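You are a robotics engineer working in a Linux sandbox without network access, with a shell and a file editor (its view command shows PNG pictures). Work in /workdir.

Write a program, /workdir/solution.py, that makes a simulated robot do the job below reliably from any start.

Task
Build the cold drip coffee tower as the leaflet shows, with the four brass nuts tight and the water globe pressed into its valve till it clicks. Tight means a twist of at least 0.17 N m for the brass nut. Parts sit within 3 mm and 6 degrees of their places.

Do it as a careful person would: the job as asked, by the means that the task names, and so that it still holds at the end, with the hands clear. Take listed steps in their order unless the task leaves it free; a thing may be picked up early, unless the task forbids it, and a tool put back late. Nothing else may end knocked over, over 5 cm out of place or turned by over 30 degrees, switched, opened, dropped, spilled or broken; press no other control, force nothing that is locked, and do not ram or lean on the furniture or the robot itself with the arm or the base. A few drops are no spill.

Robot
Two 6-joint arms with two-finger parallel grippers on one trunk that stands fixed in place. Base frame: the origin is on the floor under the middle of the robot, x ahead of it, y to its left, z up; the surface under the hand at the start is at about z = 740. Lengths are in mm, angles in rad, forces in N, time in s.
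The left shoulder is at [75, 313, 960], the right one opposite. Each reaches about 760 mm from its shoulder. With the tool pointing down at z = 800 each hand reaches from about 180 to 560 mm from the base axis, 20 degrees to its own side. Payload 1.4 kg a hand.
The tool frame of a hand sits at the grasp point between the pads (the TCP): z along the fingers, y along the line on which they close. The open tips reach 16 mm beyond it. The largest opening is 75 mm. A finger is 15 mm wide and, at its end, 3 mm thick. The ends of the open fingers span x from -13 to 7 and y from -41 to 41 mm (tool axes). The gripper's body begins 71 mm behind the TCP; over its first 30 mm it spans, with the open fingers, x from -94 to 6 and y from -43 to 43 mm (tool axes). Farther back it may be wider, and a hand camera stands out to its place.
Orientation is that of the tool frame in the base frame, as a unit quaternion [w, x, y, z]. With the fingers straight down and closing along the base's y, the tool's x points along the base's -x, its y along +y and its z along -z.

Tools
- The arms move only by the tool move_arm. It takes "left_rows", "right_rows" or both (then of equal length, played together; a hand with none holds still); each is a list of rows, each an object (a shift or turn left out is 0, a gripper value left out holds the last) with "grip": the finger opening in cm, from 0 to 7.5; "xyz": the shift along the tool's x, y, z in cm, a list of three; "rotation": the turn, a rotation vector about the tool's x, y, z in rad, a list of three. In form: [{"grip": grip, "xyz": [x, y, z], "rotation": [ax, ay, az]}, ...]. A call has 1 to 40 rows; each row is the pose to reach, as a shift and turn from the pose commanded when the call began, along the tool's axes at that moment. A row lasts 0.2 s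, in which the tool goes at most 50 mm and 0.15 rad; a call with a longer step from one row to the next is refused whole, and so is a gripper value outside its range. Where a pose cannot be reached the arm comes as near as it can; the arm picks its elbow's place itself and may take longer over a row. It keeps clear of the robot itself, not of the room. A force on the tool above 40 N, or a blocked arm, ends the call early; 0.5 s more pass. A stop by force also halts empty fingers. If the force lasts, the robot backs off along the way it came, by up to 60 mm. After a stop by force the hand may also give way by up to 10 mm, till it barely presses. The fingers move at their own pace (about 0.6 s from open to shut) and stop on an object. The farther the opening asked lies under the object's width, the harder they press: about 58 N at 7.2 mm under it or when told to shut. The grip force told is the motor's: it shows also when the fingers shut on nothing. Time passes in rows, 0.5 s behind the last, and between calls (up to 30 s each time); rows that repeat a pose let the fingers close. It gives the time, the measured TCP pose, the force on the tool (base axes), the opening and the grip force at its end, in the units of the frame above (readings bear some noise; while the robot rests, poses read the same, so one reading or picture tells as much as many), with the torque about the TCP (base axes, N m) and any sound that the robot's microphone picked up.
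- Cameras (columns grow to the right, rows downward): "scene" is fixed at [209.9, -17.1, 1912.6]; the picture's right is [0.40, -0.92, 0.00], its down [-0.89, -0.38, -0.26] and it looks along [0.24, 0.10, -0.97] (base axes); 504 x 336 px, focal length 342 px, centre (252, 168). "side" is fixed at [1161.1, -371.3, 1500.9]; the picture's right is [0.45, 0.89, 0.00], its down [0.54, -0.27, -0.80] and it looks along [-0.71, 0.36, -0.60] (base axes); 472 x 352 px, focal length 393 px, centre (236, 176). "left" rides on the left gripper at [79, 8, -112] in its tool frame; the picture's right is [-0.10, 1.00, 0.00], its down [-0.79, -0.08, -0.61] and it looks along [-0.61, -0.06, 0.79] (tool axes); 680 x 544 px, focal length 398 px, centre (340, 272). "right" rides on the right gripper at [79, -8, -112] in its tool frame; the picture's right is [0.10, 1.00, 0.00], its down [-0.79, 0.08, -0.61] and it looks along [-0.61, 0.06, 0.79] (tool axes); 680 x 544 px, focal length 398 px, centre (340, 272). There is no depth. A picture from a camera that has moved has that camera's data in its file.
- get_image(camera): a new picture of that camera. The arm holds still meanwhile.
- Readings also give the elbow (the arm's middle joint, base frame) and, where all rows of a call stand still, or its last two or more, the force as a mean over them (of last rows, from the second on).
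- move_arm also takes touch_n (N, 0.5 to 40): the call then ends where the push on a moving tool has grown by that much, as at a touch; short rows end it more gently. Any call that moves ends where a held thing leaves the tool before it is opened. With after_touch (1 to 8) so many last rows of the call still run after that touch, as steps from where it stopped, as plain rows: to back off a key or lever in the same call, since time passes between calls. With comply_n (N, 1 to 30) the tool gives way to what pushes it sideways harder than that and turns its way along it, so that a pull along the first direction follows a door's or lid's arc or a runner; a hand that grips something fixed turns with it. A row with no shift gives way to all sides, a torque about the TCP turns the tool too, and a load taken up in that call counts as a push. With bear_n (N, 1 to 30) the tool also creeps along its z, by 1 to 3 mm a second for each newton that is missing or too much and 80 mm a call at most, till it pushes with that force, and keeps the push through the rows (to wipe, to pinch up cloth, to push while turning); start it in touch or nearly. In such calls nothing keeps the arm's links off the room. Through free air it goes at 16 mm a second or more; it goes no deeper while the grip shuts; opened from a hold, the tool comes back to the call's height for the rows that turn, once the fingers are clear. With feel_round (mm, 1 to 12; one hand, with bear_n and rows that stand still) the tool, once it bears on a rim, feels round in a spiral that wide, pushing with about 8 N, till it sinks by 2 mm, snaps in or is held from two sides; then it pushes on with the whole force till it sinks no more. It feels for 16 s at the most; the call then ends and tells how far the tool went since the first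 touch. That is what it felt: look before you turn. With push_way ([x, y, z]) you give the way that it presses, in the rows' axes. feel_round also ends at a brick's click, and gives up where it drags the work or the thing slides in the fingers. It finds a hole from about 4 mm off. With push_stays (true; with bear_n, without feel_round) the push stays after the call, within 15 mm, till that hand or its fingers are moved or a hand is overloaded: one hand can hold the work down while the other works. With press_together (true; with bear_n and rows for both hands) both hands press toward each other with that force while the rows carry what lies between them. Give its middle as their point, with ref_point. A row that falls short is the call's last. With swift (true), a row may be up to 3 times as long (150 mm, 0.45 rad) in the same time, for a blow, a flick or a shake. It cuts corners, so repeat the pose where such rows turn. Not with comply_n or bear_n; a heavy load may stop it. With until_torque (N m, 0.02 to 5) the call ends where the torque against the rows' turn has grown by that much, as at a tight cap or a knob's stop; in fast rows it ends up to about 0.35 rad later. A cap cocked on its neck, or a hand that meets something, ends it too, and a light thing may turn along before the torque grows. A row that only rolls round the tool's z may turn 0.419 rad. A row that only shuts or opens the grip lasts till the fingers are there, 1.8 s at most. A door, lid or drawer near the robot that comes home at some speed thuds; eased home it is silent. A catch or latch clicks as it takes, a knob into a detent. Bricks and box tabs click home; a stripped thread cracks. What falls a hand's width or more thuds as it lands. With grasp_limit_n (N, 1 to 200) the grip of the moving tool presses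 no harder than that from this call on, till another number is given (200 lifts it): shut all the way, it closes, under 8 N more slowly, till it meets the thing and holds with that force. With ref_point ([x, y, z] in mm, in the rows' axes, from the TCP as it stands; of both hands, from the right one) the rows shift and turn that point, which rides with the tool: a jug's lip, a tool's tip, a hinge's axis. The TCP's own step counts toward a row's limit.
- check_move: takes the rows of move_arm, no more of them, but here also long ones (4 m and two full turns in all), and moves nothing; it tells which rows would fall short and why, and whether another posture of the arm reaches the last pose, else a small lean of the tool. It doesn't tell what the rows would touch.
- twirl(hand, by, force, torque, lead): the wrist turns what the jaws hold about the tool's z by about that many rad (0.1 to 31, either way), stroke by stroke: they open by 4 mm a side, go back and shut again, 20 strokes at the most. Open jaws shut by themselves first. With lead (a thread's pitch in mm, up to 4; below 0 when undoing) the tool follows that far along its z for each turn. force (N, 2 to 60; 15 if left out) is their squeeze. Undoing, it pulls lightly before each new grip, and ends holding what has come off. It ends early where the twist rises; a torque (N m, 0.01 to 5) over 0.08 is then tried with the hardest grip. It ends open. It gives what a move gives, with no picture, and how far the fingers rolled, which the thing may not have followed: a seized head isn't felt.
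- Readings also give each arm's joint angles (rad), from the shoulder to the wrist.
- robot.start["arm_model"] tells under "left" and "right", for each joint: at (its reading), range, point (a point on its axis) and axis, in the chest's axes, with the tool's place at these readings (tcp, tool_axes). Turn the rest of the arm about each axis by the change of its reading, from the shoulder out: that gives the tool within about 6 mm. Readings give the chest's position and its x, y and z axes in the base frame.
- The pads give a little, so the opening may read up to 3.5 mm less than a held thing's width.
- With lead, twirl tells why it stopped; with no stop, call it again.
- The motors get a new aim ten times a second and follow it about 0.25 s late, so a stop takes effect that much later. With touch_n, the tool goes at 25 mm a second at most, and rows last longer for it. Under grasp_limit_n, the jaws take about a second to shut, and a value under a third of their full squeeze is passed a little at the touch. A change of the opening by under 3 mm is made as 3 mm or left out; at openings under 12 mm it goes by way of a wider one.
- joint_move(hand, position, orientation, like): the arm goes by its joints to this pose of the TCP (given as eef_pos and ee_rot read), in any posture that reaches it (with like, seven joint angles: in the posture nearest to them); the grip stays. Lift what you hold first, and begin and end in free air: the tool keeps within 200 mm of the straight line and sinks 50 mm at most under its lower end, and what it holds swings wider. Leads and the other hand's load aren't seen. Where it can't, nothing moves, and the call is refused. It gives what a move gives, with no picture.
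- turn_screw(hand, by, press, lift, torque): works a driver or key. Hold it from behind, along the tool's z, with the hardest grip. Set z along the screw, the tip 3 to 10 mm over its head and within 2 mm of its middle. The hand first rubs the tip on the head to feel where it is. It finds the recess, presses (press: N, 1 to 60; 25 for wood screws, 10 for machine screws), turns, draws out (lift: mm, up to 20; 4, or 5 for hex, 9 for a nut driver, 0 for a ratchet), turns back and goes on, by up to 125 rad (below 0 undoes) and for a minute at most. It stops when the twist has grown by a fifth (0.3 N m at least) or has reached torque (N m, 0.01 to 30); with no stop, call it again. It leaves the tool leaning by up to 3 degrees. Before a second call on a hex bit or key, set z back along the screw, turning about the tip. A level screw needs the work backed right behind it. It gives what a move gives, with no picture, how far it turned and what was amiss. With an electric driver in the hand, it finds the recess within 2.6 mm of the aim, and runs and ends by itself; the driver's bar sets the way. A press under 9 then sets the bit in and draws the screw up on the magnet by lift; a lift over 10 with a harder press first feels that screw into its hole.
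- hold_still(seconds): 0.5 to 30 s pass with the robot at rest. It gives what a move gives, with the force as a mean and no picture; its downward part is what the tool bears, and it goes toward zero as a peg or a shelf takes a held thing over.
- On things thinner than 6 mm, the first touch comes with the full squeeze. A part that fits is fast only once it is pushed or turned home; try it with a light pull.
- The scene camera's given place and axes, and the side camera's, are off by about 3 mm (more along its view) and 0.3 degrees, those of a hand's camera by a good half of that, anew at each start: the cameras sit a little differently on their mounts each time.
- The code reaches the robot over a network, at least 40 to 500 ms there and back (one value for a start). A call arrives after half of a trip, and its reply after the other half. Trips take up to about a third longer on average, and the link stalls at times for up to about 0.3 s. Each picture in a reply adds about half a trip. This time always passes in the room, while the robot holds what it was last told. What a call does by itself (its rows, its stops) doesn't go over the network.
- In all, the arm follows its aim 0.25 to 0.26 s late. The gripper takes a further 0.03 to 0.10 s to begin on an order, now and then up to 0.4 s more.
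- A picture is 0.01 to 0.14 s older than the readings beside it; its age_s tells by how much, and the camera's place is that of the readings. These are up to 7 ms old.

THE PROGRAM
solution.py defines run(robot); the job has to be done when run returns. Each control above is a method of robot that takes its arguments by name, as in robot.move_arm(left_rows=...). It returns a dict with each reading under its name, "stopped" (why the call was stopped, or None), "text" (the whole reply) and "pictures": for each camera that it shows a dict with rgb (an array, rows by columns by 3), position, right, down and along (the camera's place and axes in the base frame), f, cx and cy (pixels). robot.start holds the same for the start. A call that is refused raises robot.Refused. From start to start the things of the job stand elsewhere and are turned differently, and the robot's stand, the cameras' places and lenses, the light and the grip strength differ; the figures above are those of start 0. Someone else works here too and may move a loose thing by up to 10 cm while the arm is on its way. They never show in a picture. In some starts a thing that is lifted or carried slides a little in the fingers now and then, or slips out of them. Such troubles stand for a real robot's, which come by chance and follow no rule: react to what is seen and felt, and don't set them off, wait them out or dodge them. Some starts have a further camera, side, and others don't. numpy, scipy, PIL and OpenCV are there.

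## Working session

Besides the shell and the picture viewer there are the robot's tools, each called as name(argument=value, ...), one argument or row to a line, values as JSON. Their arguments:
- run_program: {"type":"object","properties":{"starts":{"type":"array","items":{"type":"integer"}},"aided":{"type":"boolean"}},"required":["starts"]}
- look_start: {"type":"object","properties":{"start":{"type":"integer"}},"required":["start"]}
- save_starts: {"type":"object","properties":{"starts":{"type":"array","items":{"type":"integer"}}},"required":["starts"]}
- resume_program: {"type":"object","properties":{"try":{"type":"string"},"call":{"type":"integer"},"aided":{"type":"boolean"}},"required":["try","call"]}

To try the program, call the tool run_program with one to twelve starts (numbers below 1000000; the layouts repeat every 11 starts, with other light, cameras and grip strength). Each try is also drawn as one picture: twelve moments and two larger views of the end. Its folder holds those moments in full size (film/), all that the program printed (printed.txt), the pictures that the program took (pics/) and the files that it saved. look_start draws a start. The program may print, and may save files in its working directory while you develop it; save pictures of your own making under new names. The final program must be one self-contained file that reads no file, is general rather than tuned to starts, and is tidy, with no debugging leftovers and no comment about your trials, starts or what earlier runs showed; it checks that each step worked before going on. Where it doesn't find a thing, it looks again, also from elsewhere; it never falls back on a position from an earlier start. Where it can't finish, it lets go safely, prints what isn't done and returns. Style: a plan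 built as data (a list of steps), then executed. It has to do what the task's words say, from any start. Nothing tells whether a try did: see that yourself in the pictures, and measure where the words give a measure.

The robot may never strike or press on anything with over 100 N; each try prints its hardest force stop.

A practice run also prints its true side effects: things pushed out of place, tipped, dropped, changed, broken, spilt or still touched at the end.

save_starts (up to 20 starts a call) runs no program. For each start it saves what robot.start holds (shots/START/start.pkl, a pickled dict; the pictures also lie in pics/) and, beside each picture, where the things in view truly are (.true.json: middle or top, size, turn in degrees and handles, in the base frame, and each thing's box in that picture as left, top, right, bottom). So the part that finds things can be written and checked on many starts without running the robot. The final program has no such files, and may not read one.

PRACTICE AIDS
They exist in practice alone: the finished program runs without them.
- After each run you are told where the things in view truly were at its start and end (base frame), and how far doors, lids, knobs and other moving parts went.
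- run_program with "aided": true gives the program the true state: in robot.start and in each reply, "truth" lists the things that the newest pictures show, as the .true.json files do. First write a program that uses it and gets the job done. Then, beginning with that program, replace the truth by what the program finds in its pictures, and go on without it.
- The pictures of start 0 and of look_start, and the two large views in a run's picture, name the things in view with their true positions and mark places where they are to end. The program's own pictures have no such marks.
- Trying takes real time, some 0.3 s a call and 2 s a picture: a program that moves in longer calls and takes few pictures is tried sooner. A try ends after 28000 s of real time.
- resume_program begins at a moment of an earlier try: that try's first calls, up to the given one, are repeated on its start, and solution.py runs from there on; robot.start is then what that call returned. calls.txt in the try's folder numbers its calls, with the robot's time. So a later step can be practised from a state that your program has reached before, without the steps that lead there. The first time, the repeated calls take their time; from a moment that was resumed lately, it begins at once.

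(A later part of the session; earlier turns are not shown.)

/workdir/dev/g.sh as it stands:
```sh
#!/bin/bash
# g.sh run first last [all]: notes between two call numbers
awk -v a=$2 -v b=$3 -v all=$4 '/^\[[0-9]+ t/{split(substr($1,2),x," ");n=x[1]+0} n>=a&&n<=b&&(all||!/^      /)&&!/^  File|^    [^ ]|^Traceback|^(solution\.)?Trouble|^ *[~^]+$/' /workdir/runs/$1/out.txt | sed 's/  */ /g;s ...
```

run_program(
  starts=[1,2,3,5,7,8],
  aided=true,
)

```text
start 1: the program ran to its end; ended at 977 s after 423 calls; force stops 0; side effects: none; picture: runs/024_start1/film.png
truly, at the start (base frame, mm): stone tower base middle [494.0, 31.0, 754.0], turned -87.0 degrees; amber carafe middle [507.0, -214.0, 785.0], turned -91.0 degrees; dark pillar middle [373.0, 373.0, 825.0], turned -91.0 degrees; pale pillar middle [423.0, 373.0, 825.0], turned -91.0 degrees; dark pillar middle [372.0, 323.0, 825.0], turned -91.0 degrees; pale pillar middle [422.0, 323.0, 825.0], turned -91.0 degrees; dark pillar middle [372.0, 273.0, 825.0], turned -91.0 degrees; pale pillar middle [422.0, 273.0, 825.0], turned -91.0 degrees; dark pillar middle [371.0, 223.0, 825.0], turned -91.0 degrees; pale pillar middle [421.0, 223.0, 825.0], turned -91.0 degrees; tower shelf middle [558.0, 213.0, 746.0], turned -5.0 degrees; tower shelf middle [567.0, 371.0, 746.0], turned -5.0 degrees; glass grounds cup middle [657.0, -65.0, 796.0], turned -77.0 degrees; white filter disc middle [420.0, -253.0, 778.0], turned -67.0 degrees; brass drip valve middle [675.0, -145.0, 777.0], turned -77.0 degrees; globe lid middle [382.0, -338.0, 756.0], turned -112.0 degrees
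truly, at the end (base frame, mm): stone tower base middle [422.0, 5.0, 754.0], turned -57.0 degrees; amber carafe middle [507.0, -214.0, 785.0], turned -91.0 degrees; dark pillar middle [373.0, 373.0, 825.0], turned -91.0 degrees; pale pillar middle [423.0, 373.0, 825.0], turned -91.0 degrees; dark pillar middle [497.0, -30.0, 829.0], turned -147.0 degrees; pale pillar middle [422.0, 323.0, 825.0], turned -91.0 degrees; dark pillar middle [372.0, 273.0, 825.0], turned -91.0 degrees; pale pillar middle [422.0, 273.0, 825.0], turned -91.0 degrees; dark pillar middle [371.0, 223.0, 825.0], turned -91.0 degrees; pale pillar middle [421.0, 223.0, 825.0], turned -91.0 degrees; tower shelf middle [558.0, 213.0, 746.0], turned -5.0 degrees; tower shelf middle [567.0, 371.0, 746.0], turned -5.0 degrees; glass grounds cup middle [657.0, -65.0, 796.0], turned -77.0 degrees; white filter disc middle [387.0, -188.0, 778.0], turned -107.0 degrees; brass drip valve middle [675.0, -145.0, 777.0], turned -77.0 degrees; globe lid middle [382.0, -338.0, 756.0], turned -112.0 degrees
calls 423 clock 908.6 real 1822

start 2: the program ran to its end; ended at 1055 s after 465 calls; force stops 0; side effects: none; picture: runs/024_start2/film.png
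truly, at the start (base frame, mm): stone tower base middle [572.0, 33.0, 754.0], turned -72.0 degrees; amber carafe middle [452.0, -136.0, 785.0], turned -64.0 degrees; dark pillar middle [368.0, 349.0, 825.0], turned -96.0 degrees; pale pillar middle [418.0, 343.0, 825.0], turned -96.0 degrees; dark pillar middle [363.0, 299.0, 825.0], turned -96.0 degrees; pale pillar middle [412.0, 294.0, 825.0], turned -96.0 degrees; dark pillar middle [357.0, 250.0, 825.0], turned -96.0 degrees; pale pillar middle [407.0, 244.0, 825.0], turned -96.0 degrees; dark pillar middle [351.0, 200.0, 825.0], turned -96.0 degrees; pale pillar middle [401.0, 194.0, 825.0], turned -96.0 degrees; tower shelf middle [551.0, 217.0, 746.0], turned 3.0 degrees; tower shelf middle [578.0, 390.0, 746.0], turned 7.0 degrees; glass grounds cup middle [591.0, -188.0, 796.0], turned -82.0 degrees; white filter disc middle [450.0, -243.0, 778.0], turned -66.0 degrees; brass drip valve middle [602.0, -269.0, 777.0], turned -82.0 degrees; globe lid middle [485.0, -367.0, 756.0], turned -74.0 degrees
truly, at the end (base frame, mm): stone tower base middle [414.0, 23.0, 754.0], turned -60.0 degrees; amber carafe middle [452.0, -136.0, 785.0], turned -64.0 degrees; dark pillar middle [368.0, 349.0, 825.0], turned -96.0 degrees; pale pillar middle [418.0, 343.0, 825.0], turned -96.0 degrees; dark pillar middle [363.0, 299.0, 825.0], turned -96.0 degrees; pale pillar middle [412.0, 294.0, 825.0], turned -96.0 degrees; dark pillar middle [357.0, 250.0, 825.0], turned -96.0 degrees; pale pillar middle [407.0, 244.0, 825.0], turned -96.0 degrees; dark pillar middle [488.0, -14.0, 829.0], turned 121.0 degrees; pale pillar middle [401.0, 194.0, 825.0], turned -96.0 degrees; tower shelf middle [552.0, 189.0, 746.0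], turned -85.0 degrees; tower shelf middle [578.0, 390.0, 746.0], turned 7.0 degrees; glass grounds cup middle [591.0, -188.0, 796.0], turned -82.0 degrees; white filter disc middle [450.0, -243.0, 778.0], turned -66.0 degrees; brass drip valve middle [602.0, -269.0, 777.0], turned -82.0 degrees; globe lid middle [485.0, -367.0, 756.0], turned -74.0 degrees
calls 465 clock 1053.0 real 1998

start 3: the program ran to its end; ended at 937 s after 454 calls; force stops 0; side effects: none; picture: runs/024_start3/film.png
truly, at the start (base frame, mm): stone tower base middle [563.0, 30.0, 754.0], turned -116.0 degrees; amber carafe middle [432.0, -150.0, 785.0], turned -93.0 degrees; dark pillar middle [362.0, 344.0, 825.0], turned -80.0 degrees; pale pillar middle [411.0, 352.0, 825.0], turned -80.0 degrees; dark pillar middle [370.0, 294.0, 825.0], turned -80.0 degrees; pale pillar middle [420.0, 303.0, 825.0], turned -80.0 degrees; dark pillar middle [379.0, 245.0, 825.0], turned -80.0 degrees; pale pillar middle [428.0, 253.0, 825.0], turned -80.0 degrees; dark pillar middle [387.0, 196.0, 825.0], turned -80.0 degrees; pale pillar middle [436.0, 204.0, 825.0], turned -80.0 degrees; tower shelf middle [605.0, 223.0, 746.0], turned 1.0 degrees; tower shelf middle [625.0, 371.0, 746.0], turned 4.0 degrees; glass grounds cup middle [541.0, -195.0, 796.0], turned -84.0 degrees; white filter disc middle [445.0, -264.0, 778.0], turned -100.0 degrees; brass drip valve middle [549.0, -276.0, 777.0], turned -84.0 degrees; globe lid middle [445.0, -361.0, 756.0], turned -84.0 degrees
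truly, at the end (base frame, mm): stone tower base middle [402.0, -1.0, 754.0], turned -69.0 degrees; amber carafe middle [432.0, -150.0, 785.0], turned -93.0 degrees; dark pillar middle [362.0, 344.0, 825.0], turned -80.0 degrees; pale pillar middle [411.0, 352.0, 825.0], turned -80.0 degrees; dark pillar middle [370.0, 294.0, 825.0], turned -80.0 degrees; pale pillar middle [420.0, 303.0, 825.0], turned -80.0 degrees; dark pillar middle [469.0, -50.0, 829.0], turned -69.0 degrees; pale pillar middle [428.0, 253.0, 825.0], turned -80.0 degrees; dark pillar middle [387.0, 196.0, 825.0], turned -80.0 degrees; pale pillar middle [436.0, 204.0, 825.0], turned -80.0 degrees; tower shelf middle [609.0, 196.0, 746.0], turned 4.0 degrees; tower shelf middle [625.0, 371.0, 746.0], turned 4.0 degrees; glass grounds cup middle [541.0, -195.0, 796.0], turned -84.0 degrees; white filter disc middle [445.0, -264.0, 778.0], turned -100.0 degrees; brass drip valve middle [549.0, -276.0, 777.0], turned -84.0 degrees; globe lid middle [445.0, -361.0, 756.0], turned -84.0 degrees
calls 454 clock 935.6 real 1875

start 5: the program ran to its end; ended at 764 s after 393 calls; force stops 0; side effects: none; picture: runs/024_start5/film.png
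truly, at the start (base frame, mm): stone tower base middle [506.0, 78.0, 754.0], turned -107.0 degrees; amber carafe middle [513.0, -141.0, 785.0], turned -94.0 degrees; dark pillar middle [372.0, 389.0, 825.0], turned -97.0 degrees; pale pillar middle [422.0, 383.0, 825.0], turned -97.0 degrees; dark pillar middle [366.0, 339.0, 825.0], turned -97.0 degrees; pale pillar middle [416.0, 334.0, 825.0], turned -97.0 degrees; dark pillar middle [360.0, 290.0, 825.0], turned -97.0 degrees; pale pillar middle [410.0, 284.0, 825.0], turned -97.0 degrees; dark pillar middle [355.0, 240.0, 825.0], turned -97.0 degrees; pale pillar middle [404.0, 234.0, 825.0], turned -97.0 degrees; tower shelf middle [565.0, 262.0, 746.0], turned 3.0 degrees; tower shelf middle [600.0, 415.0, 746.0], turned -1.0 degrees; glass grounds cup middle [689.0, -29.0, 796.0], turned -90.0 degrees; white filter disc middle [396.0, -144.0, 778.0], turned -123.0 degrees; brass drip valve middle [689.0, -111.0, 777.0], turned -90.0 degrees; globe lid middle [504.0, -276.0, 756.0], turned -83.0 degrees
truly, at the end (base frame, mm): stone tower base middle [414.0, 3.0, 754.0], turned -61.0 degrees; amber carafe middle [513.0, -141.0, 785.0], turned -94.0 degrees; dark pillar middle [372.0, 389.0, 825.0], turned -97.0 degrees; pale pillar middle [422.0, 383.0, 825.0], turned -97.0 degrees; dark pillar middle [366.0, 339.0, 825.0], turned -97.0 degrees; pale pillar middle [416.0, 334.0, 825.0], turned -97.0 degrees; dark pillar middle [600.0, -443.0, 750.0], turned 92.0 degrees; pale pillar middle [410.0, 284.0, 825.0], turned -97.0 degrees; dark pillar middle [355.0, 240.0, 825.0], turned -97.0 degrees; pale pillar middle [404.0, 234.0, 825.0], turned -97.0 degrees; tower shelf middle [567.0, 237.0, 746.0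], turned -21.0 degrees; tower shelf middle [600.0, 415.0, 746.0], turned -1.0 degrees; glass grounds cup middle [689.0, -29.0, 796.0], turned -90.0 degrees; white filter disc middle [396.0, -144.0, 778.0], turned -123.0 degrees; brass drip valve middle [689.0, -111.0, 777.0], turned -90.0 degrees; globe lid middle [513.0, -275.0, 756.0], turned -84.0 degrees
calls 393 clock 763.5 real 1488

start 7: the program ran to its end; ended at 935 s after 399 calls; force stops 0; side effects: none; picture: runs/024_start7/film.png
truly, at the start (base frame, mm): stone tower base middle [505.0, 37.0, 754.0], turned -79.0 degrees; amber carafe middle [449.0, -140.0, 785.0], turned -93.0 degrees; dark pillar middle [345.0, 347.0, 825.0], turned -89.0 degrees; pale pillar middle [395.0, 348.0, 825.0], turned -89.0 degrees; dark pillar middle [346.0, 297.0, 825.0], turned -89.0 degrees; pale pillar middle [396.0, 298.0, 825.0], turned -89.0 degrees; dark pillar middle [347.0, 247.0, 825.0], turned -89.0 degrees; pale pillar middle [397.0, 248.0, 825.0], turned -89.0 degrees; dark pillar middle [348.0, 197.0, 825.0], turned -89.0 degrees; pale pillar middle [398.0, 198.0, 825.0], turned -89.0 degrees; tower shelf middle [573.0, 222.0, 746.0], turned -5.0 degrees; tower shelf middle [564.0, 381.0, 746.0], turned -3.0 degrees; glass grounds cup middle [651.0, -120.0, 796.0], turned -98.0 degrees; white filter disc middle [525.0, -236.0, 778.0], turned -129.0 degrees; brass drip valve middle [640.0, -201.0, 777.0], turned -98.0 degrees; globe lid middle [462.0, -371.0, 756.0], turned -66.0 degrees
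truly, at the end (base frame, mm): stone tower base middle [435.0, 6.0, 754.0], turned -64.0 degrees; amber carafe middle [449.0, -140.0, 785.0], turned -93.0 degrees; dark pillar middle [506.0, -38.0, 829.0], turned -154.0 degrees; pale pillar middle [395.0, 348.0, 825.0], turned -89.0 degrees; dark pillar middle [346.0, 297.0, 825.0], turned -89.0 degrees; pale pillar middle [396.0, 298.0, 825.0], turned -89.0 degrees; dark pillar middle [347.0, 247.0, 825.0], turned -89.0 degrees; pale pillar middle [397.0, 248.0, 825.0], turned -89.0 degrees; dark pillar middle [348.0, 197.0, 825.0], turned -89.0 degrees; pale pillar middle [398.0, 198.0, 825.0], turned -89.0 degrees; tower shelf middle [573.0, 222.0, 746.0], turned -5.0 degrees; tower shelf middle [566.0, 356.0, 752.0], turned 13.0 degrees; glass grounds cup middle [651.0, -120.0, 796.0], turned -98.0 degrees; white filter disc middle [525.0, -236.0, 778.0], turned -129.0 degrees; brass drip valve middle [640.0, -201.0, 777.0], turned -98.0 degrees; globe lid middle [462.0, -371.0, 756.0], turned -66.0 degrees
calls 399 clock 933.2 real 1755

start 8: the program ran to its end; ended at 1065 s after 481 calls; force stops 0; side effects: tower nut0 on the floor; picture: runs/024_start8/film.png
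truly, at the start (base frame, mm): stone tower base middle [676.0, 12.0, 754.0], turned -65.0 degrees; amber carafe middle [520.0, -128.0, 785.0], turned -85.0 degrees; dark pillar middle [433.0, 353.0, 825.0], turned -79.0 degrees; pale pillar middle [482.0, 363.0, 825.0], turned -79.0 degrees; dark pillar middle [443.0, 304.0, 825.0], turned -79.0 degrees; pale pillar middle [492.0, 313.0, 825.0], turned -79.0 degrees; dark pillar middle [452.0, 255.0, 825.0], turned -79.0 degrees; pale pillar middle [501.0, 264.0, 825.0], turned -79.0 degrees; dark pillar middle [462.0, 206.0, 825.0], turned -79.0 degrees; pale pillar middle [511.0, 215.0, 825.0], turned -79.0 degrees; tower shelf middle [637.0, 224.0, 746.0], turned -2.0 degrees; tower shelf middle [689.0, 403.0, 746.0], turned -1.0 degrees; glass grounds cup middle [730.0, -162.0, 796.0], turned -63.0 degrees; white filter disc middle [446.0, -232.0, 778.0], turned -116.0 degrees; brass drip valve middle [768.0, -235.0, 777.0], turned -63.0 degrees; globe lid middle [473.0, -327.0, 756.0], turned -84.0 degrees
truly, at the end (base frame, mm): stone tower base middle [466.0, 14.0, 754.0], turned -80.0 degrees; amber carafe middle [520.0, -128.0, 785.0], turned -85.0 degrees; dark pillar middle [433.0, 353.0, 825.0], turned -79.0 degrees; pale pillar middle [482.0, 363.0, 825.0], turned -79.0 degrees; dark pillar middle [442.0, 304.0, 825.0], turned -79.0 degrees; pale pillar middle [491.0, 313.0, 825.0], turned -79.0 degrees; dark pillar middle [452.0, 255.0, 825.0], turned -79.0 degrees; pale pillar middle [501.0, 264.0, 825.0], turned -79.0 degrees; dark pillar middle [598.0, -541.0, 750.0], turned 63.0 degrees; pale pillar middle [510.0, 215.0, 825.0], turned -79.0 degrees; tower shelf middle [636.0, 197.0,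 746.0], turned 37.0 degrees; tower shelf middle [689.0, 403.0, 746.0], turned -1.0 degrees; glass grounds cup middle [730.0, -162.0, 796.0], turned -63.0 degrees; white filter disc middle [446.0, -232.0, 778.0], turned -116.0 degrees; brass drip valve middle [768.0, -235.0, 777.0], turned -63.0 degrees; globe lid middle [473.0, -327.0, 756.0], turned -84.0 degrees
calls 481 clock 1063.6 real 2077
```

```bash
cd /workdir; for s in 1 2 3 5 7 8; do echo "== $s"; dev/g.sh 024_start$s 0 9999 | grep -v "pick miss\|closed\|lifted\|gap\|slip \|pinch\|aligned\|put down\|MISHAP\|tilt in hand" | cut -c1-150; done
```

```text
== 1
[20 t57] aside left [332. 130. 740.] 0.0 0 0
[20 t57] fit nut left 0.0 16.0 [-0.98 0.98 19.79]
[42 t112] confirm nut [332.29 131.47 748.24] 0.0 [1.57, 1.08, 0.97, 0.9]
[42 t112] aside right [332. -140. 740.] 0.0 0 0
[42 t112] fit nut right 0.0 16.0 [-0.98 -0.98 19.79]
[68 t178] confirm nut [331.17 -139.62 748.24] 0.01 [1.69, 1.17, 1.13, 1.0]
[68 t178] drag right 0.55 37.0 [-81.3 -50.55 34.3] [419.84 8.56] -43.66
[97 t231] base at [430.61 3.81 740.05] -44.22
[97 t231] aside right [402. -160. 740.] 0.0 0 0
[97 t231] fit nut right 0.0 16.0 [-1.2 -0.69 19.79]
[122 t286] confirm nut [401.92 -159.81 748.23] 0.0 [1.64, 1.18, 1.11, 1.06]
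[122 t286] drag left 0.24 51.0 [63.11 -56.3 32.73] [411.96 0.] -60.13
[140 t329] base at [414.74 4.76 739.95] -57.07
[142 t338] fit nut right 0.0 51.0 [-4.03 -6.99 16.81]
[153 t371] DROPPED nut [327.17 -206.55 766.9] 88.44
[160 t388] confirm filter [381.99 -186.9 778.04] 0.0 [1.63]
[166 t407] confirm nut [342.74 -173.52 751.17] 153.24 [1.37, 1.33, 1.26, 0.89]
[167 t407] TRUE found nut None mine [342.6 -173.76 751.32] 153.25 -30.81
[167 t407] aside right [332. -120. 740.] 0.0 1.57 0.17
[167 t407] fit nut right 0.0 147.0 [-7.93 2.13 -1.27]
[180 t455] STOP right None 22.4 [1.1 0.4 2.4] None
[186 t470] STOP right None 22.4 [1. 3.1 -0.6] None
[187 t471] STOP right None 22.4 [1.5 3.2 -0.6] None
[194 t484] confirm nut [330.51 -115.28 751.84] 89.66 [1.37, 1.36, 0.93, 0.89]
[194 t484] fit nut right 0.0 100.0 [-12.16 0. 7.59]
[203 t504] FETCHED 90.16
[223 t547] confirm nut [332.44 -114.02 751.86] 89.39 [1.41, 1.39, 0.87, 0.87]
[224 t547] TRUE end home nut None mine [332.47 -114.06 751.9] 89.37 -1.15
[224 t547] RESULT n0 True
[226 t555] fit dark pillar left 0.0 44.0 [-0. -3.52 91.77]
[239 t592] DROPPED dark pillar [424.77 460.73 803.18] 36.61
[246 t609] confirm dark pillar [407.4 457.93 750.] 90.0 [-0.12, -0.12, -0.25, -0.25]
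[249 t617] confirm dark pillar [426.34 566.18 749.83] 90.08 [1.19, 1.05, 0.93, 0.84]
[250 t617] TRUE found dark pillar ([435.0, 566.0, 750.0], 10.0, 90) mine [426.19 566. 750.22] 89.64 99.06
[250 t617] fit dark pillar left 0.0 80.0 [-11.47 0. 95.05]
[281 t697] placed dark pillar [0.45 0.36 0.29] [0.01 -0.04 0.73]
[282 t697] TRUE end dark pillar ([497.0, -30.0, 829.0], -147.0, 0) mine [490.53 -30.3 829.95] 0.05 -56.33
[282 t697] RESULT p True
[285 t712] fit nut left 0.0 23.0 [-2.47 1.42 19.53]
[299 t754] DROPPED nut [336.77 447.84 900.41] 61.04
[306 t771] confirm nut [319.2 455.77 750.68] 153.47 [1.37, 1.36, 1.22, 1.04]
[307 t771] TRUE found nut None mine [319.26 455.78 750.73] 153.72 -23.82
[307 t771] aside left [332. 500. 740.] 0.0 1.57 0.17
[307 t771] fit nut left 0.0 147.0 [-7.93 2.13 -1.27]
[332 t846] confirm nut [330.48 510.24 751.58] 89.69 [1.29, 1.24, 1.21, 1.14]
[332 t846] fit nut left 0.0 100.0 [-12.16 0. 7.59]
[342 t868] FETCHED 89.72
[361 t904] confirm nut [330.31 512.83 751.76] 89.75 [1.4, 1.15, 0.88, 0.45]
[362 t904] TRUE end home nut None mine [330.25 512.87 751.8] 89.57 0.61
[362 t904] RESULT n1 True
s drop failed no drop
<run_path>.Trouble: no drop
[370 t909] TRUE found shelf ([558.0, 213.0, 746.0], -5.0, 0) mine [550.17 213.32 746.16] 0.06 -5.1
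s: no grip can move the shelf
<run_path>.Trouble: no grip can move the shelf
[377 t909] TRUE found shelf ([558.0, 213.0, 746.0], -5.0, 0) mine [550.17 213.32 746.16] 0.06 -5.1
s: no grip can move the shelf
<run_path>.Trouble: no grip can move the shelf
[384 t909] TRUE found shelf ([558.0, 213.0, 746.0], -5.0, 0) mine [550.17 213.32 746.16] 0.06 -5.1
s: no grip can move the shelf
<run_path>.Trouble: no grip can move the shelf
[391 t909] TRUE found shelf ([558.0, 213.0, 746.0], -5.0, 0) mine [550.17 213.32 746.16] 0.06 -5.1
s: no grip can move the shelf
<run_path>.Trouble: no grip can move the shelf
[398 t909] TRUE found shelf ([558.0, 213.0, 746.0], -5.0, 0) mine [550.17 213.32 746.16] 0.06 -5.1
s: no grip can move the shelf
<run_path>.Trouble: no grip can move the shelf
[405 t909] TRUE found shelf ([558.0, 213.0, 746.0], -5.0, 0) mine [550.17 213.32 746.16] 0.06 -5.1
s: no grip can move the shelf
<run_path>.Trouble: no grip can move the shelf
[412 t909] TRUE found shelf ([558.0, 213.0, 746.0], -5.0, 0) mine [550.17 213.32 746.16] 0.06 -5.1
s: no grip can move the shelf
<run_path>.Trouble: no grip can move the shelf
[419 t909] TRUE found shelf ([558.0, 213.0, 746.0], -5.0, 0) mine [550.17 213.32 746.16] 0.06 -5.1
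s: no grip can move the shelf
<run_path>.Trouble: no grip can move the shelf
[423 t909] RESULT s False
== 2
[25 t70] confirm base [627.5 5. 752.] 0.0 [-0.0, -0.25]
[28 t76] confirm base [655.75 -11.91 752.03] 0.12 [1.11, -0.25]
[28 t76] aside right [348. -110. 740.] 0.0 0 0
[28 t76] fit nut right 0.0 16.0 [-0.98 -0.98 19.79]
[53 t137] confirm nut [347.7 -110.59 748.23] 0.0 [1.6, 1.05, 1.03, 0.9]
[53 t137] aside left [438. 430. 740.] 0.0 0 0
[53 t137] fit nut left 0.0 16.0 [-1.34 0.36 19.79]
[78 t201] confirm nut [439.22 429.56 748.25] 0.0 [1.49, 0.35, -0.12, -0.12]
[78 t201] aside right [368. -180. 740.] 0.0 0 0
[78 t201] fit nut right 0.0 23.0 [-2.01 -2.01 19.53]
[102 t253] confirm nut [368.72 -181.7 748.26] 0.0 [1.5, 1.17, 0.34, 0.34]
[102 t253] aside right [378. -250. 740.] 0.0 0 0
[102 t253] fit nut right 0.0 16.0 [-0.98 -0.98 19.79]
[127 t310] confirm nut [379.55 -250.22 748.24] 0.0 [1.44, 0.91, 0.85, 0.8]
[127 t310] drag right 0.36 51.0 [-81.3 -51.89 32.73] [431.93 36.94] -42.81
[145 t345] STOP right stopped in row 7 (right hand): the arm was blocked; the commanded pose is now the measured one 10.9 [1.4 -0.1 0.2] None
[147 t349] STOP right stopped in row 8 (right hand): the arm was blocked; the commanded pose is now the measured one 10.9 [0.6 -0.9 1.3] None
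[149 t352] STOP right stopped in row 9 (right hand): the arm was blocked; the commanded pose is now the measured one 10.9 [0. -0.3 1.4] None
[151 t356] STOP right stopped in row 10 (right hand): the arm was blocked; the commanded pose is now the measured one 10.9 [-0.2 0.7 1.6] None
[153 t360] STOP right stopped in row 10 (right hand): the arm was blocked; the commanded pose is now the measured one 10.9 [2.1 1.8 0.4] None
[155 t364] STOP right stopped in row 9 (right hand): the arm was blocked; the commanded pose is now the measured one 10.9 [1.3 -0.7 1.5] None
[157 t368] STOP right stopped in row 10 (right hand): the arm was blocked; the commanded pose is now the measured one 10.9 [0.3 -0.6 0.5] None
[159 t372] STOP right stopped in row 9 (right hand): the arm was blocked; the commanded pose is now the measured one 10.9 [0.4 -0.8 -0.5] None
[165 t380] STOP right stopped in row 4 (right hand): the arm was blocked; the commanded pose is now the measured one 10.9 [-0.4 -1.7 3.] None
[172 t388] base at [438.63 34.41 739.9] -42.17
[172 t388] drag left 0.24 44.0 [63.73 -56.3 33.48] [415.95 13.71] -62.89
[196 t440] base at [417.28 23.79 739.98] -59.3
[198 t449] fit nut right 0.0 44.0 [-5.97 -3.45 17.72]
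[211 t486] DROPPED nut [464.91 -445.72 766.9] 88.34
[218 t501] confirm nut [465.11 -452.62 751.36] 91.41 [1.44, 1.41, 1.25, 1.21]
[219 t501] TRUE found nut None mine [465.21 -452.58 751.35] 91.74 -147.02
[219 t501] fit nut right 0.0 58.0 [-9.12 0. 15.76]
[226 t516] FETCHED 91.38
[227 t516] SLID right nut 0.62 [16.11 0.25 -0.82] [0.04 -0.61 0.02] 22.5
[230 t520] SLID right nut 0.71 [-3.97 -1.21 -0.02] [-0.05 0.01 0.] 22.5
[246 t554] confirm nut [459.49 -447.1 751.3] 91.32 [1.54, 1.51, 1.32, 1.29]
[247 t554] TRUE end home nut None mine [459.63 -447.03 751.25] 91.74 -147.47
[247 t554] RESULT n0 True
[249 t558] fit dark pillar left 0.0 23.0 [-0. -3.01 92.98]
[259 t587] DROPPED dark pillar [497.93 528.1 803.95] 27.03
[266 t601] confirm dark pillar [390.76 535.7 748.86] 90.41 [0.93, 0.86, 0.73, 0.36]
[267 t601] TRUE found dark pillar ([385.0, 534.0, 750.0], -95.0, 90) mine [390.7 536.03 749.04] 90.31 168.66
[267 t601] fit dark pillar left 0.0 80.0 [-12.16 0. 91.11]
p: the dark pillar can't be set in as it is held
<run_path>.Trouble: the dark pillar can't be set in as it is held
[298 t654] confirm dark pillar [389.05 539.16 747.37] 91.86 [1.25, 1.14, 1.05, 0.96]
[301 t660] TRUE found dark pillar ([385.0, 535.0, 750.0], -96.0, 90) mine [388.96 538.95 747.24] 91.9 171.25
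[301 t660] fit dark pillar left 0.0 80.0 [-12.16 0. 91.11]
[335 t746] placed dark pillar [0.03 0.37 -0.07] [-0.11 -0.14 0.05]
[336 t746] TRUE end dark pillar ([488.0, -14.0, 829.0], 121.0, 0) mine [493.42 -13.67 829.74] 0.18 -59.35
[336 t746] RESULT p True
[340 t766] fit nut right 0.0 37.0 [-4.87 -2.81 18.49]
[353 t799] DROPPED nut [410.19 -362.43 901.86] 85.27
[360 t815] confirm nut [409.4 -375.63 748.25] 180.0 [1.23, 1.08, 1.07, 0.98]
[361 t815] TRUE found nut None mine [409.4 -375.67 748.25] 180.0 34.67
[361 t815] aside right [408. -380. 740.] 0.0 1.57 0.17
[361 t815] fit nut right 0.0 147.0 [-0. -8.21 -1.27]
[386 t889] confirm nut [406.12 -381.9 751.87] 90.11 [1.3, 1.12, 0.43, 0.42]
[386 t889] fit nut right 0.0 100.0 [-12.16 0. 7.59]
[393 t900] FETCHED 90.69
[412 t934] confirm nut [407.49 -382.92 751.79] 90.09 [1.32, 1.04, 0.44, 0.43]
[413 t934] TRUE end home nut None mine [407.48 -382.95 751.86] 89.97 0.84
[413 t934] RESULT n1 True
[415 t938] fit shelf left 0.0 16.0 [-1.39 -40. 19.09]
[426 t966] DROPPED shelf [555.63 193.22 777.19] 4.85
[433 t986] confirm shelf [556.04 191.32 746.16] 0.03 [1.49, 1.28]
[434 t986] TRUE found shelf ([552.0, 190.0, 746.0], -85.0, 0) mine [556.07 191.21 746.19] 0.04 95.2
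[434 t986] fit shelf left 0.0 23.0 [2.85 40. 18.83]
[444 t1006] in hand 0.33
[464 t1053] confirm shelf [555.96 189.61 746.17] 0.05 [1.45, 1.27]
[465 t1053] TRUE end shelf ([552.0, 189.0, 746.0], -85.0, 0) mine [555.86 189.44 746.2] 0.05 95.32
[465 t1053] RESULT s True
== 3
[25 t68] confirm base [547.5 2.54 752.] 0.0 [-0.0, -0.25]
[28 t71] confirm base [511.84 -8.18 751.83] 0.04 [1.44, 1.2]
[28 t71] aside left [346. -130. 740.] 0.0 0 0
[28 t71] fit nut left 0.0 30.0 [-3.02 3.02 19.09]
[35 t85] STOP left stopped in row 6 (left hand): the held thing left the tool; the commanded pose is now the measured one 0.0 [-0.4 0. -2.8] None
base: the nut slipped from the fingers
<run_path>.Trouble: the nut slipped from the fingers
[49 t108] confirm nut [353.3 7.04 748.26] 0.0 [1.52, 1.16, 0.84, 0.79]
[49 t108] aside right [346. -130. 740.] 0.0 0 0
[49 t108] fit nut right 0.0 16.0 [-0.98 -0.98 19.79]
[75 t167] confirm nut [349.82 -128.15 748.24] 0.01 [1.54, 1.05, 0.87, 0.36]
[75 t167] aside left [486. 380. 740.] 0.0 0 0
[75 t167] fit nut left 0.0 16.0 [-1.34 0.36 19.79]
[100 t230] confirm nut [487.65 381.52 748.25] 0.0 [1.5, 0.47, 0.45, 0.42]
[100 t230] aside left [356. -200. 740.] 0.0 0 0
[100 t230] fit nut left 0.0 37.0 [-3.98 3.98 18.49]
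[123 t284] confirm nut [354.27 -200.23 748.24] 0.0 [1.54, 1.07, 1.06, 1.05]
[123 t284] aside left [476. 450. 740.] 0.0 0 0
[123 t284] fit nut left 0.0 16.0 [-1.39 0. 19.79]
[148 t340] confirm nut [474.65 450.57 748.23] 0.0 [1.6, 1.13, 0.81, 0.46]
[148 t340] drag right 0.94 37.0 [-64.45 -56.3 34.3] [409.67 9.82] -63.46
[179 t383] base at [407.11 -0.48 739.92] -68.95
[182 t396] fit nut right 0.0 51.0 [-6.99 -4.03 16.81]
[194 t428] DROPPED nut [343.82 -407.68 767.26] 92.0
[201 t442] confirm nut [345.56 -401.85 751.75] 89.39 [1.18, 1.16, 1.08, 1.08]
[202 t442] TRUE found nut None mine [345.5 -401.9 751.79] 89.6 74.12
[202 t442] fit nut right 0.0 58.0 [-9.12 0. 15.76]
[209 t452] FETCHED 89.92
[210 t452] SLID right nut 0.62 [20.15 -0.22 0.64] [0.12 0.7 0.03] 22.7
[230 t486] confirm nut [330.91 -402.16 751.91] 89.5 [1.21, 1.18, 1.15, 1.12]
[231 t486] TRUE end home nut None mine [330.85 -402.2 751.97] 89.64 74.75
[231 t486] RESULT n0 True
[233 t491] fit dark pillar right 0.0 72.0 [-0. -3.47 90.02]
[248 t533] DROPPED dark pillar [394.34 -472.31 804.37] 13.06
[255 t546] confirm dark pillar [484.24 -526.99 749.2] 89.26 [1.37, 1.27, 1.21, 0.94]
[256 t546] TRUE found dark pillar ([480.0, -528.0, 750.0], -123.0, 90) mine [484.07 -526.84 749.12] 89.06 -32.78
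[256 t546] aside right [376. -500. 740.] -1.57 1.57 0
[256 t546] fit dark pillar right 0.0 100.0 [-12.16 0. 90.89]
[282 t602] confirm dark pillar [377.02 -500.97 749.68] 89.62 [1.23, 1.18, 1.03, 0.93]
[282 t602] fit dark pillar right 0.0 72.0 [-10.79 0. 96.61]
p: the dark pillar can't be made out in the hand
<run_path>.Trouble: the dark pillar can't be made out in the hand
[313 t667] TRUE found dark pillar ([469.0, -50.0, 848.0], -69.0, 1) mine [472.81 -47.95 851.91] 0.49 -69.09
p: the dark pillar can't be made out in the hand
<run_path>.Trouble: the dark pillar can't be made out in the hand
[331 t696] TRUE found dark pillar ([467.0, -52.0, 845.0], -69.0, 1) mine [470.68 -48.73 848.45] 0.01 -69.28
[351 t736] placed dark pillar [0.33 0.52 0.12] [-0.14 -0.24 0.17]
[352 t736] TRUE end dark pillar ([469.0, -50.0, 829.0], -69.0, 0) mine [472.92 -47.97 829.75] 0.28 -68.87
[352 t736] RESULT p True
[355 t750] fit nut right 0.0 37.0 [-5.43 -1.46 18.49]
[366 t776] DROPPED nut [507.22 -456.16 898.65] 46.65
[373 t789] confirm nut [486.82 -517.85 748.24] 0.0 [1.6, 1.07, 1.0, 0.88]
[374 t789] TRUE found nut None mine [486.73 -517.82 748.24] 0.0 0.53
[374 t789] fit nut right 0.0 44.0 [-6.66 1.79 17.72]
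[381 t799] FETCHED 0.12
[400 t828] confirm nut [496.66 -519.14 748.24] 0.0 [1.62, 1.16, 1.12, 1.07]
[401 t828] TRUE end nut None mine [496.56 -519.09 748.24] 0.0 0.07
[401 t828] RESULT n1 True
[403 t833] fit shelf left 0.0 23.0 [2.85 40. 18.83]
[413 t852] DROPPED shelf [608.44 200.09 772.4] 1.62
[420 t870] confirm shelf [614.33 198.66 746.01] 0.02 [1.69, 1.44]
[421 t870] TRUE found shelf ([611.0, 197.0, 746.0], 4.0, 0) mine [614.31 198.62 746.01] 0.02 3.62
[421 t870] fit shelf left 0.0 37.0 [-5.62 -40. 17.79]
[431 t889] in hand 0.91
[453 t936] confirm shelf [612.91 197.44 746.03] 0.02 [1.67, 1.43]
[454 t936] TRUE end shelf ([609.0, 196.0, 746.0], 4.0, 0) mine [612.9 197.39 746.04] 0.03 -176.45
[454 t936] RESULT s True
== 5
[19 t47] aside left [340. 120. 740.] 0.0 0 0
[19 t47] fit nut left 0.0 16.0 [-1.2 0.69 19.79]
[42 t93] confirm nut [340.89 121.14 748.25] 0.0 [1.65, 1.17, 1.05, 1.0]
[42 t93] aside right [340. -210. 740.] 0.0 0 0
[42 t93] fit nut right 0.0 16.0 [-0.98 -0.98 19.79]
[68 t152] confirm nut [339.15 -211.36 748.25] 0.0 [1.58, 1.05, 0.95, 0.88]
[68 t152] aside right [440. -220. 740.] 0.0 0 0
[68 t152] fit nut right 0.0 23.0 [-2.47 -1.42 19.53]
[88 t188] confirm nut [439.8 -219.53 748.25] 0.0 [1.57, 1.04, -0.12, -0.12]
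[88 t188] drag left 0.54 30.0 [81.3 -49.69 35.19] [460.71 -4.44] -93.09
[113 t229] base at [464.58 1.53 740.03] -92.99
[113 t229] drag right 0.7 30.0 [-81.3 -49.69 35.19] [411.51 -0.93] -60.88
[139 t274] base at [418.5 -8.29 739.91] -62.1
[141 t281] fit nut right 0.0 51.0 [-5.7 -5.7 16.81]
[151 t304] DROPPED nut [447.93 -387.98 766.91] 90.08
[158 t319] confirm nut [450.14 -389.4 751.8] 89.96 [1.43, 1.42, 1.26, 1.23]
[159 t319] TRUE found nut None mine [450.11 -389.42 751.82] 89.91 74.24
[159 t319] fit nut right 0.0 100.0 [-12.16 0. 7.59]
[166 t330] FETCHED 90.15
[186 t362] confirm nut [441.06 -386.71 751.78] 89.49 [1.41, 1.4, 1.23, 1.21]
[187 t362] TRUE end home nut None mine [440.96 -386.71 751.8] 89.34 74.05
[187 t362] RESULT n0 True
[189 t368] fit dark pillar right 0.0 58.0 [9.12 -0. 99.06]
[203 t407] DROPPED dark pillar [536.69 -379.49 804.21] 21.79
[210 t420] confirm dark pillar [604.49 -451.05 749.56] 89.29 [1.41, 1.29, 1.21, 1.08]
[211 t420] TRUE found dark pillar ([600.0, -443.0, 750.0], 92.0, 90) mine [603.85 -450.62 749.48] 89.17 -73.68
p: no grip can move the dark pillar
<run_path>.Trouble: no grip can move the dark pillar
[219 t431] TRUE found dark pillar ([600.0, -443.0, 750.0], 92.0, 90) mine [603.85 -450.62 749.48] 89.17 -73.68
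p: no grip can move the dark pillar
<run_path>.Trouble: no grip can move the dark pillar
[226 t431] TRUE found dark pillar ([600.0, -443.0, 750.0], 92.0, 90) mine [603.85 -450.62 749.48] 89.17 -73.68
p: no grip can move the dark pillar
<run_path>.Trouble: no grip can move the dark pillar
[233 t431] TRUE found dark pillar ([600.0, -443.0, 750.0], 92.0, 90) mine [603.85 -450.62 749.48] 89.17 -73.68
p: no grip can move the dark pillar
<run_path>.Trouble: no grip can move the dark pillar
[240 t431] TRUE found dark pillar ([600.0, -443.0, 750.0], 92.0, 90) mine [603.85 -450.62 749.48] 89.17 -73.68
p: no grip can move the dark pillar
<run_path>.Trouble: no grip can move the dark pillar
[247 t431] TRUE found dark pillar ([600.0, -443.0, 750.0], 92.0, 90) mine [603.85 -450.62 749.48] 89.17 -73.68
p: no grip can move the dark pillar
<run_path>.Trouble: no grip can move the dark pillar
[254 t431] TRUE found dark pillar ([600.0, -443.0, 750.0], 92.0, 90) mine [603.85 -450.62 749.48] 89.17 -73.68
p: no grip can move the dark pillar
<run_path>.Trouble: no grip can move the dark pillar
[261 t431] TRUE found dark pillar ([600.0, -443.0, 750.0], 92.0, 90) mine [603.85 -450.62 749.48] 89.17 -73.68
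p: no grip can move the dark pillar
<run_path>.Trouble: no grip can move the dark pillar
[265 t431] RESULT p False
[266 t431] fit nut right 0.0 44.0 [-3.45 -5.97 17.72]
[278 t512] DROPPED nut [344.39 117.64 900.18] 58.79
[286 t534] confirm nut [335.28 123.07 748.25] 180.0 [1.33, 1.13, 1.06, 1.0]
[287 t534] TRUE found nut None mine [335.3 123.07 748.25] 180.0 -46.86
[287 t534] aside left [340. 120. 740.] 0.0 1.57 0.17
[287 t534] fit nut left 0.0 147.0 [5.81 -5.81 -1.27]
[312 t607] confirm nut [335.74 125.95 751.9] 89.84 [1.4, 1.16, 0.97, 0.85]
[312 t607] fit nut left 0.0 100.0 [-12.16 0. 7.59]
[319 t617] FETCHED 90.18
[338 t656] confirm nut [334.53 126.65 751.82] 89.84 [1.39, 1.16, 1.04, 0.96]
[339 t656] TRUE end home nut None mine [334.52 126.66 751.85] 89.76 -0.38
[339 t656] RESULT n1 True
[341 t663] fit shelf left 0.0 16.0 [-1.39 -40. 19.09]
[352 t684] DROPPED shelf [568.12 230.56 773.77] 2.54
[359 t700] confirm shelf [568.32 228.67 746.06] 0.01 [1.72, 1.47]
[360 t700] TRUE found shelf ([566.0, 236.0, 746.0], -21.0, 0) mine [568.44 228.63 746.07] 0.01 159.18
[360 t700] fit shelf left 0.0 23.0 [2.85 -40. 18.83]
[371 t721] in hand 1.05
[392 t764] confirm shelf [569.7 229.75 746.05] 0.0 [1.74, 1.49]
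[393 t764] TRUE end shelf ([567.0, 237.0, 746.0], -21.0, 0) mine [569.86 229.69 746.06] 0.0 159.42
[393 t764] RESULT s True
== 7
[20 t54] aside right [332. -100. 740.] 0.0 0 0
[20 t54] fit nut right 0.0 16.0 [-0.69 -1.2 19.79]
[45 t115] confirm nut [332.74 -99.36 748.24] 0.0 [1.53, 1.0, 0.36, 0.35]
[45 t115] aside right [342. -170. 740.] 0.0 0 0
[45 t115] fit nut right 0.0 23.0 [-2.01 -2.01 19.53]
[68 t163] confirm nut [341.26 -170.36 748.23] 0.0 [1.57, 1.08, 1.02, 0.77]
[68 t163] aside left [412. 430. 740.] 0.0 0 0
[68 t163] fit nut left 0.0 16.0 [-1.39 0. 19.79]
[91 t228] confirm nut [413.07 429.77 748.26] 0.0 [1.47, 0.93, 0.34, -0.12]
[91 t228] aside right [392. -220. 740.] 0.0 0 0
[91 t228] fit nut right 0.0 16.0 [-0.98 -0.98 19.79]
[113 t284] confirm nut [392.93 -217.72 748.25] 0.0 [1.57, 0.99, 0.35, 0.34]
[113 t284] drag left 0.87 37.0 [64.45 -56.3 34.3] [465.05 4.49] -91.89
[132 t322] base at [462. 11.42 739.95] -88.61
[132 t322] drag right 0.62 30.0 [-81.3 -49.69 35.19] [411.43 12.93] -61.0
[151 t365] STOP right None 10.8 [9.3 2.9 3.] None
[153 t367] STOP right None 10.8 [10. 2.8 2.7] None
[155 t369] STOP right None 10.8 [10.8 1.8 2.2] None
[157 t370] STOP right None 10.8 [9.9 2.9 2.2] None
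[162 t376] base at [431.32 2.42 740.] -64.9
[164 t384] fit nut right 0.0 51.0 [-5.7 -5.7 16.81]
[176 t418] DROPPED nut [339.73 119.04 766.84] 84.11
[184 t443] confirm nut [367.34 113.98 748.25] 0.0 [1.57, 1.21, 0.96, 0.84]
[185 t443] TRUE found nut None mine [367.35 114.01 748.25] 0.0 -0.08
[185 t443] fit nut right 0.0 44.0 [-4.88 -4.88 17.72]
[196 t476] FETCHED 1.15
[219 t528] confirm nut [511.59 105.1 748.25] 0.0 [1.62, 1.03, 0.95, 0.84]
[220 t528] TRUE end nut None mine [511.6 105.1 748.25] 0.0 -0.16
[220 t528] RESULT n0 True
[222 t535] fit dark pillar left 0.0 44.0 [-0. -3.52 91.77]
[233 t564] DROPPED dark pillar [452.33 509.71 804.31] 18.29
[240 t578] confirm dark pillar [451.46 608.92 749.92] 89.34 [1.28, 1.22, 1.12, 1.09]
[241 t578] TRUE found dark pillar ([457.0, 605.0, 750.0], 1.0, 90) mine [451.3 608.94 749.89] 89.35 90.97
[241 t578] aside left [332. 520. 740.] 1.57 1.57 0
[241 t578] fit dark pillar left 0.0 100.0 [-12.16 0. 90.89]
[267 t644] confirm dark pillar [336.11 517.78 747.47] 91.26 [1.29, 1.25, 1.21, 1.14]
[267 t644] fit dark pillar left 0.0 72.0 [-10.79 0. 96.61]
[293 t707] placed dark pillar [-0.44 0.17 -0.08] [0.06 0.16 -0.22]
[294 t707] TRUE end dark pillar ([506.0, -38.0, 829.0], -154.0, 0) mine [499.89 -35.94 829.64] 0.14 -64.53
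[294 t707] RESULT p True
[297 t721] fit nut right 0.0 16.0 [-0.36 -1.34 19.79]
[308 t747] DROPPED nut [343.92 -164.87 900.59] 62.91
[315 t765] confirm nut [330.9 -198.04 751.53] 89.58 [1.4, 1.39, 1.25, 1.25]
[316 t765] TRUE found nut None mine [330.91 -198.04 751.52] 89.47 69.55
[316 t765] fit nut right 0.0 100.0 [-12.16 0. 7.59]
[326 t785] FETCHED 89.71
[346 t825] confirm nut [331.3 -199.55 751.53] 89.57 [1.45, 1.44, 1.28, 1.28]
[347 t825] TRUE end home nut None mine [331.34 -199.52 751.52] 89.53 70.03
[347 t825] RESULT n1 True
[349 t832] fit shelf left 0.0 16.0 [-1.39 -40. 19.09]
[361 t858] DROPPED shelf [559.39 357.82 775.17] 3.49
[368 t873] confirm shelf [561.1 358.2 752.65] 4.5 [1.36, -0.0]
[369 t873] TRUE found shelf ([566.0, 357.0, 752.0], 13.0, 4) mine [561.08 358.2 752.65] 4.5 13.34
[369 t873] fit shelf left 0.0 23.0 [-2.85 -40. 18.83]
[378 t893] in hand 4.64
[398 t933] confirm shelf [560.51 358. 752.62] 4.45 [1.38, -0.0]
[399 t933] TRUE end shelf ([566.0, 356.0, 752.0], 13.0, 4) mine [560.48 358.02 752.63] 4.44 -166.8
[399 t933] RESULT s True
== 8
[25 t78] confirm base [690. 40. 752.] 0.0 [-0.0, -0.25]
[29 t92] confirm base [715. -10. 752.] 0.0 [-0.0, -0.25]
[32 t100] confirm base [720.86 26.75 751.87] 0.04 [1.34, 1.14]
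[32 t100] aside right [540. -220. 740.] 0.0 0 0
[32 t100] fit nut right 0.0 44.0 [-3.45 -5.97 17.72]
[58 t170] confirm nut [538.75 -218.58 748.25] 0.0 [1.54, 1.0, 0.81, 0.39]
[58 t170] aside left [440. 430. 740.] 0.0 0 0
[58 t170] fit nut left 0.0 16.0 [-1.2 0.69 19.79]
[82 t234] confirm nut [441.51 428.83 748.25] 0.0 [1.46, 0.35, -0.12, -0.12]
[82 t234] aside right [540. -290. 740.] 0.0 0 0
[82 t234] fit nut right 0.0 30.0 [-3.7 -2.13 19.09]
[108 t298] confirm nut [540.42 -289.02 748.26] 0.0 [1.54, 1.06, 0.82, 0.33]
[108 t298] aside right [550. -360. 740.] 0.0 0 0
[108 t298] fit nut right 0.0 37.0 [-4.87 -2.81 18.49]
[134 t357] confirm nut [547.15 -359.3 748.25] 0.0 [1.55, 1.02, 0.35, 0.33]
[134 t357] drag left 1.09 51.0 [-76.89 -56.3 32.73] [494.4 50.33] -36.25
[157 t402] STOP left stopped in row 7 (left hand): the arm was blocked; the commanded pose is now the measured one 10.8 [0.2 0.1 -0.3] None
[159 t406] STOP left stopped in row 8 (left hand): the arm was blocked; the commanded pose is now the measured one 10.8 [-0.5 0.8 0.3] None
[161 t409] STOP left stopped in row 8 (left hand): the arm was blocked; the commanded pose is now the measured one 10.8 [-0.4 0.7 1.] None
[163 t413] STOP left stopped in row 8 (left hand): the arm was blocked; the commanded pose is now the measured one 10.8 [0.2 1.2 0.5] None
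[165 t416] STOP left stopped in row 8 (left hand): the arm was blocked; the commanded pose is now the measured one 10.8 [0.6 0. 0.5] None
[167 t420] STOP left stopped in row 8 (left hand): the arm was blocked; the commanded pose is now the measured one 10.8 [0.4 0. 1.4] None
[169 t424] STOP left stopped in row 8 (left hand): the arm was blocked; the commanded pose is now the measured one 10.8 [-1.3 1.2 3.5] None
[171 t427] STOP left stopped in row 8 (left hand): the arm was blocked; the commanded pose is now the measured one 10.8 [-1. 2.8 3.1] None
[176 t433] base at [499.61 41.22 740.] -43.2
[176 t433] drag left 0.45 44.0 [63.73 -56.3 33.48] [452.98 8.04] -79.27
[203 t480] base at [457. 15.33 740.08] -79.1
[206 t493] fit nut left 0.0 51.0 [-7.79 -2.09 16.81]
[219 t527] DROPPED nut [523.17 502.82 767.43] 93.01
[226 t543] confirm nut [521.37 506.12 750.63] 91.11 [1.43, 1.42, 1.11, 1.11]
[227 t543] TRUE found nut None mine [521.57 505.92 750.42] 91.22 111.93
[227 t543] fit nut left 0.0 100.0 [-12.16 0. 7.59]
[237 t567] FETCHED 90.44
[259 t610] confirm nut [522.26 504.63 750.87] 91.24 [1.45, 1.44, 1.13, 1.12]
[260 t610] TRUE end home nut None mine [522.45 504.45 750.7] 91.43 112.01
[260 t610] RESULT n0 True
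[262 t616] fit dark pillar right 0.0 72.0 [-0. -3.47 90.02]
[275 t655] DROPPED dark pillar [518.51 -465.81 804.37] 11.64
[282 t670] confirm dark pillar [594.79 -548.59 747.7] 89.03 [1.14, 1.11, 0.98, 0.88]
[283 t670] TRUE found dark pillar ([598.0, -541.0, 750.0], 63.0, 90) mine [594.66 -548.71 747.73] 89.02 -26.24
p: no grip can move the dark pillar
<run_path>.Trouble: no grip can move the dark pillar
[291 t682] TRUE found dark pillar ([598.0, -541.0, 750.0], 63.0, 90) mine [594.66 -548.71 747.73] 89.02 -26.24
p: no grip can move the dark pillar
<run_path>.Trouble: no grip can move the dark pillar
[298 t682] TRUE found dark pillar ([598.0, -541.0, 750.0], 63.0, 90) mine [594.66 -548.71 747.73] 89.02 -26.24
p: no grip can move the dark pillar
<run_path>.Trouble: no grip can move the dark pillar
[305 t682] TRUE found dark pillar ([598.0, -541.0, 750.0], 63.0, 90) mine [594.66 -548.71 747.73] 89.02 -26.24
p: no grip can move the dark pillar
<run_path>.Trouble: no grip can move the dark pillar
[312 t682] TRUE found dark pillar ([598.0, -541.0, 750.0], 63.0, 90) mine [594.66 -548.71 747.73] 89.02 -26.24
p: no grip can move the dark pillar
<run_path>.Trouble: no grip can move the dark pillar
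[319 t682] TRUE found dark pillar ([598.0, -541.0, 750.0], 63.0, 90) mine [594.66 -548.71 747.73] 89.02 -26.24
p: no grip can move the dark pillar
<run_path>.Trouble: no grip can move the dark pillar
[326 t682] TRUE found dark pillar ([598.0, -541.0, 750.0], 63.0, 90) mine [594.66 -548.71 747.73] 89.02 -26.24
p: no grip can move the dark pillar
<run_path>.Trouble: no grip can move the dark pillar
[333 t682] TRUE found dark pillar ([598.0, -541.0, 750.0], 63.0, 90) mine [594.66 -548.71 747.73] 89.02 -26.24
p: no grip can move the dark pillar
<run_path>.Trouble: no grip can move the dark pillar
[337 t682] RESULT p False
[338 t682] fit nut right 0.0 37.0 [-4.87 -2.81 18.49]
[351 t768] DROPPED nut [468.71 -490.73 892.6] 12.63
[358 t783] confirm nut [484.32 336.75 767.32] 0.0 [-0.0, -0.12, -0.12, -0.12]
[362 t792] confirm nut [485. 410. 748.25] 0.0 [-0.0, -0.12, -0.12, -0.12]
[366 t801] confirm nut [465.18 -488.22 748.25] 0.0 [0.0, -0.0, -0.12, -0.12]
[371 t813] confirm nut [778.03 -234.15 788.65] 180.0 [1.64, 1.47, 1.42, 1.34]
[372 t813] TRUE found nut None mine [778.12 -234.25 788.65] 180.0 -104.17
n1: no grip can move the nut
<run_path>.Trouble: no grip can move the nut
[381 t833] TRUE found nut None mine [778.12 -234.25 788.65] 180.0 -104.17
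n1: no grip can move the nut
<run_path>.Trouble: no grip can move the nut
[388 t833] TRUE found nut None mine [778.12 -234.25 788.65] 180.0 -104.17
n1: no grip can move the nut
<run_path>.Trouble: no grip can move the nut
[395 t833] TRUE found nut None mine [778.12 -234.25 788.65] 180.0 -104.17
n1: no grip can move the nut
<run_path>.Trouble: no grip can move the nut
[402 t833] TRUE found nut None mine [778.12 -234.25 788.65] 180.0 -104.17
n1: no grip can move the nut
<run_path>.Trouble: no grip can move the nut
[409 t833] TRUE found nut None mine [778.12 -234.25 788.65] 180.0 -104.17
n1: no grip can move the nut
<run_path>.Trouble: no grip can move the nut
[416 t833] TRUE found nut None mine [778.12 -234.25 788.65] 180.0 -104.17
n1: no grip can move the nut
<run_path>.Trouble: no grip can move the nut
[423 t833] TRUE found nut None mine [778.12 -234.25 788.65] 180.0 -104.17
n1: no grip can move the nut
<run_path>.Trouble: no grip can move the nut
[427 t833] RESULT n1 False
[428 t833] fit shelf left 0.0 44.0 [-6.9 -40. 17.02]
[439 t963] DROPPED shelf [627.34 197.88 776.5] 4.39
[446 t983] confirm shelf [627.42 193.93 746.] 0.05 [1.32, 1.08]
[447 t983] TRUE found shelf ([636.0, 198.0, 746.0], 37.0, 0) mine [627.4 194. 745.99] 0.07 37.11
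[447 t983] fit shelf left 0.0 37.0 [-5.62 40. 17.79]
[458 t1011] in hand 1.51
[480 t1064] confirm shelf [627.25 193.5 745.98] 0.05 [1.34, 0.92]
[481 t1064] TRUE end shelf ([636.0, 197.0, 746.0], 37.0, 0) mine [627.21 193.58 745.97] 0.07 36.97
[481 t1064] RESULT s True
```

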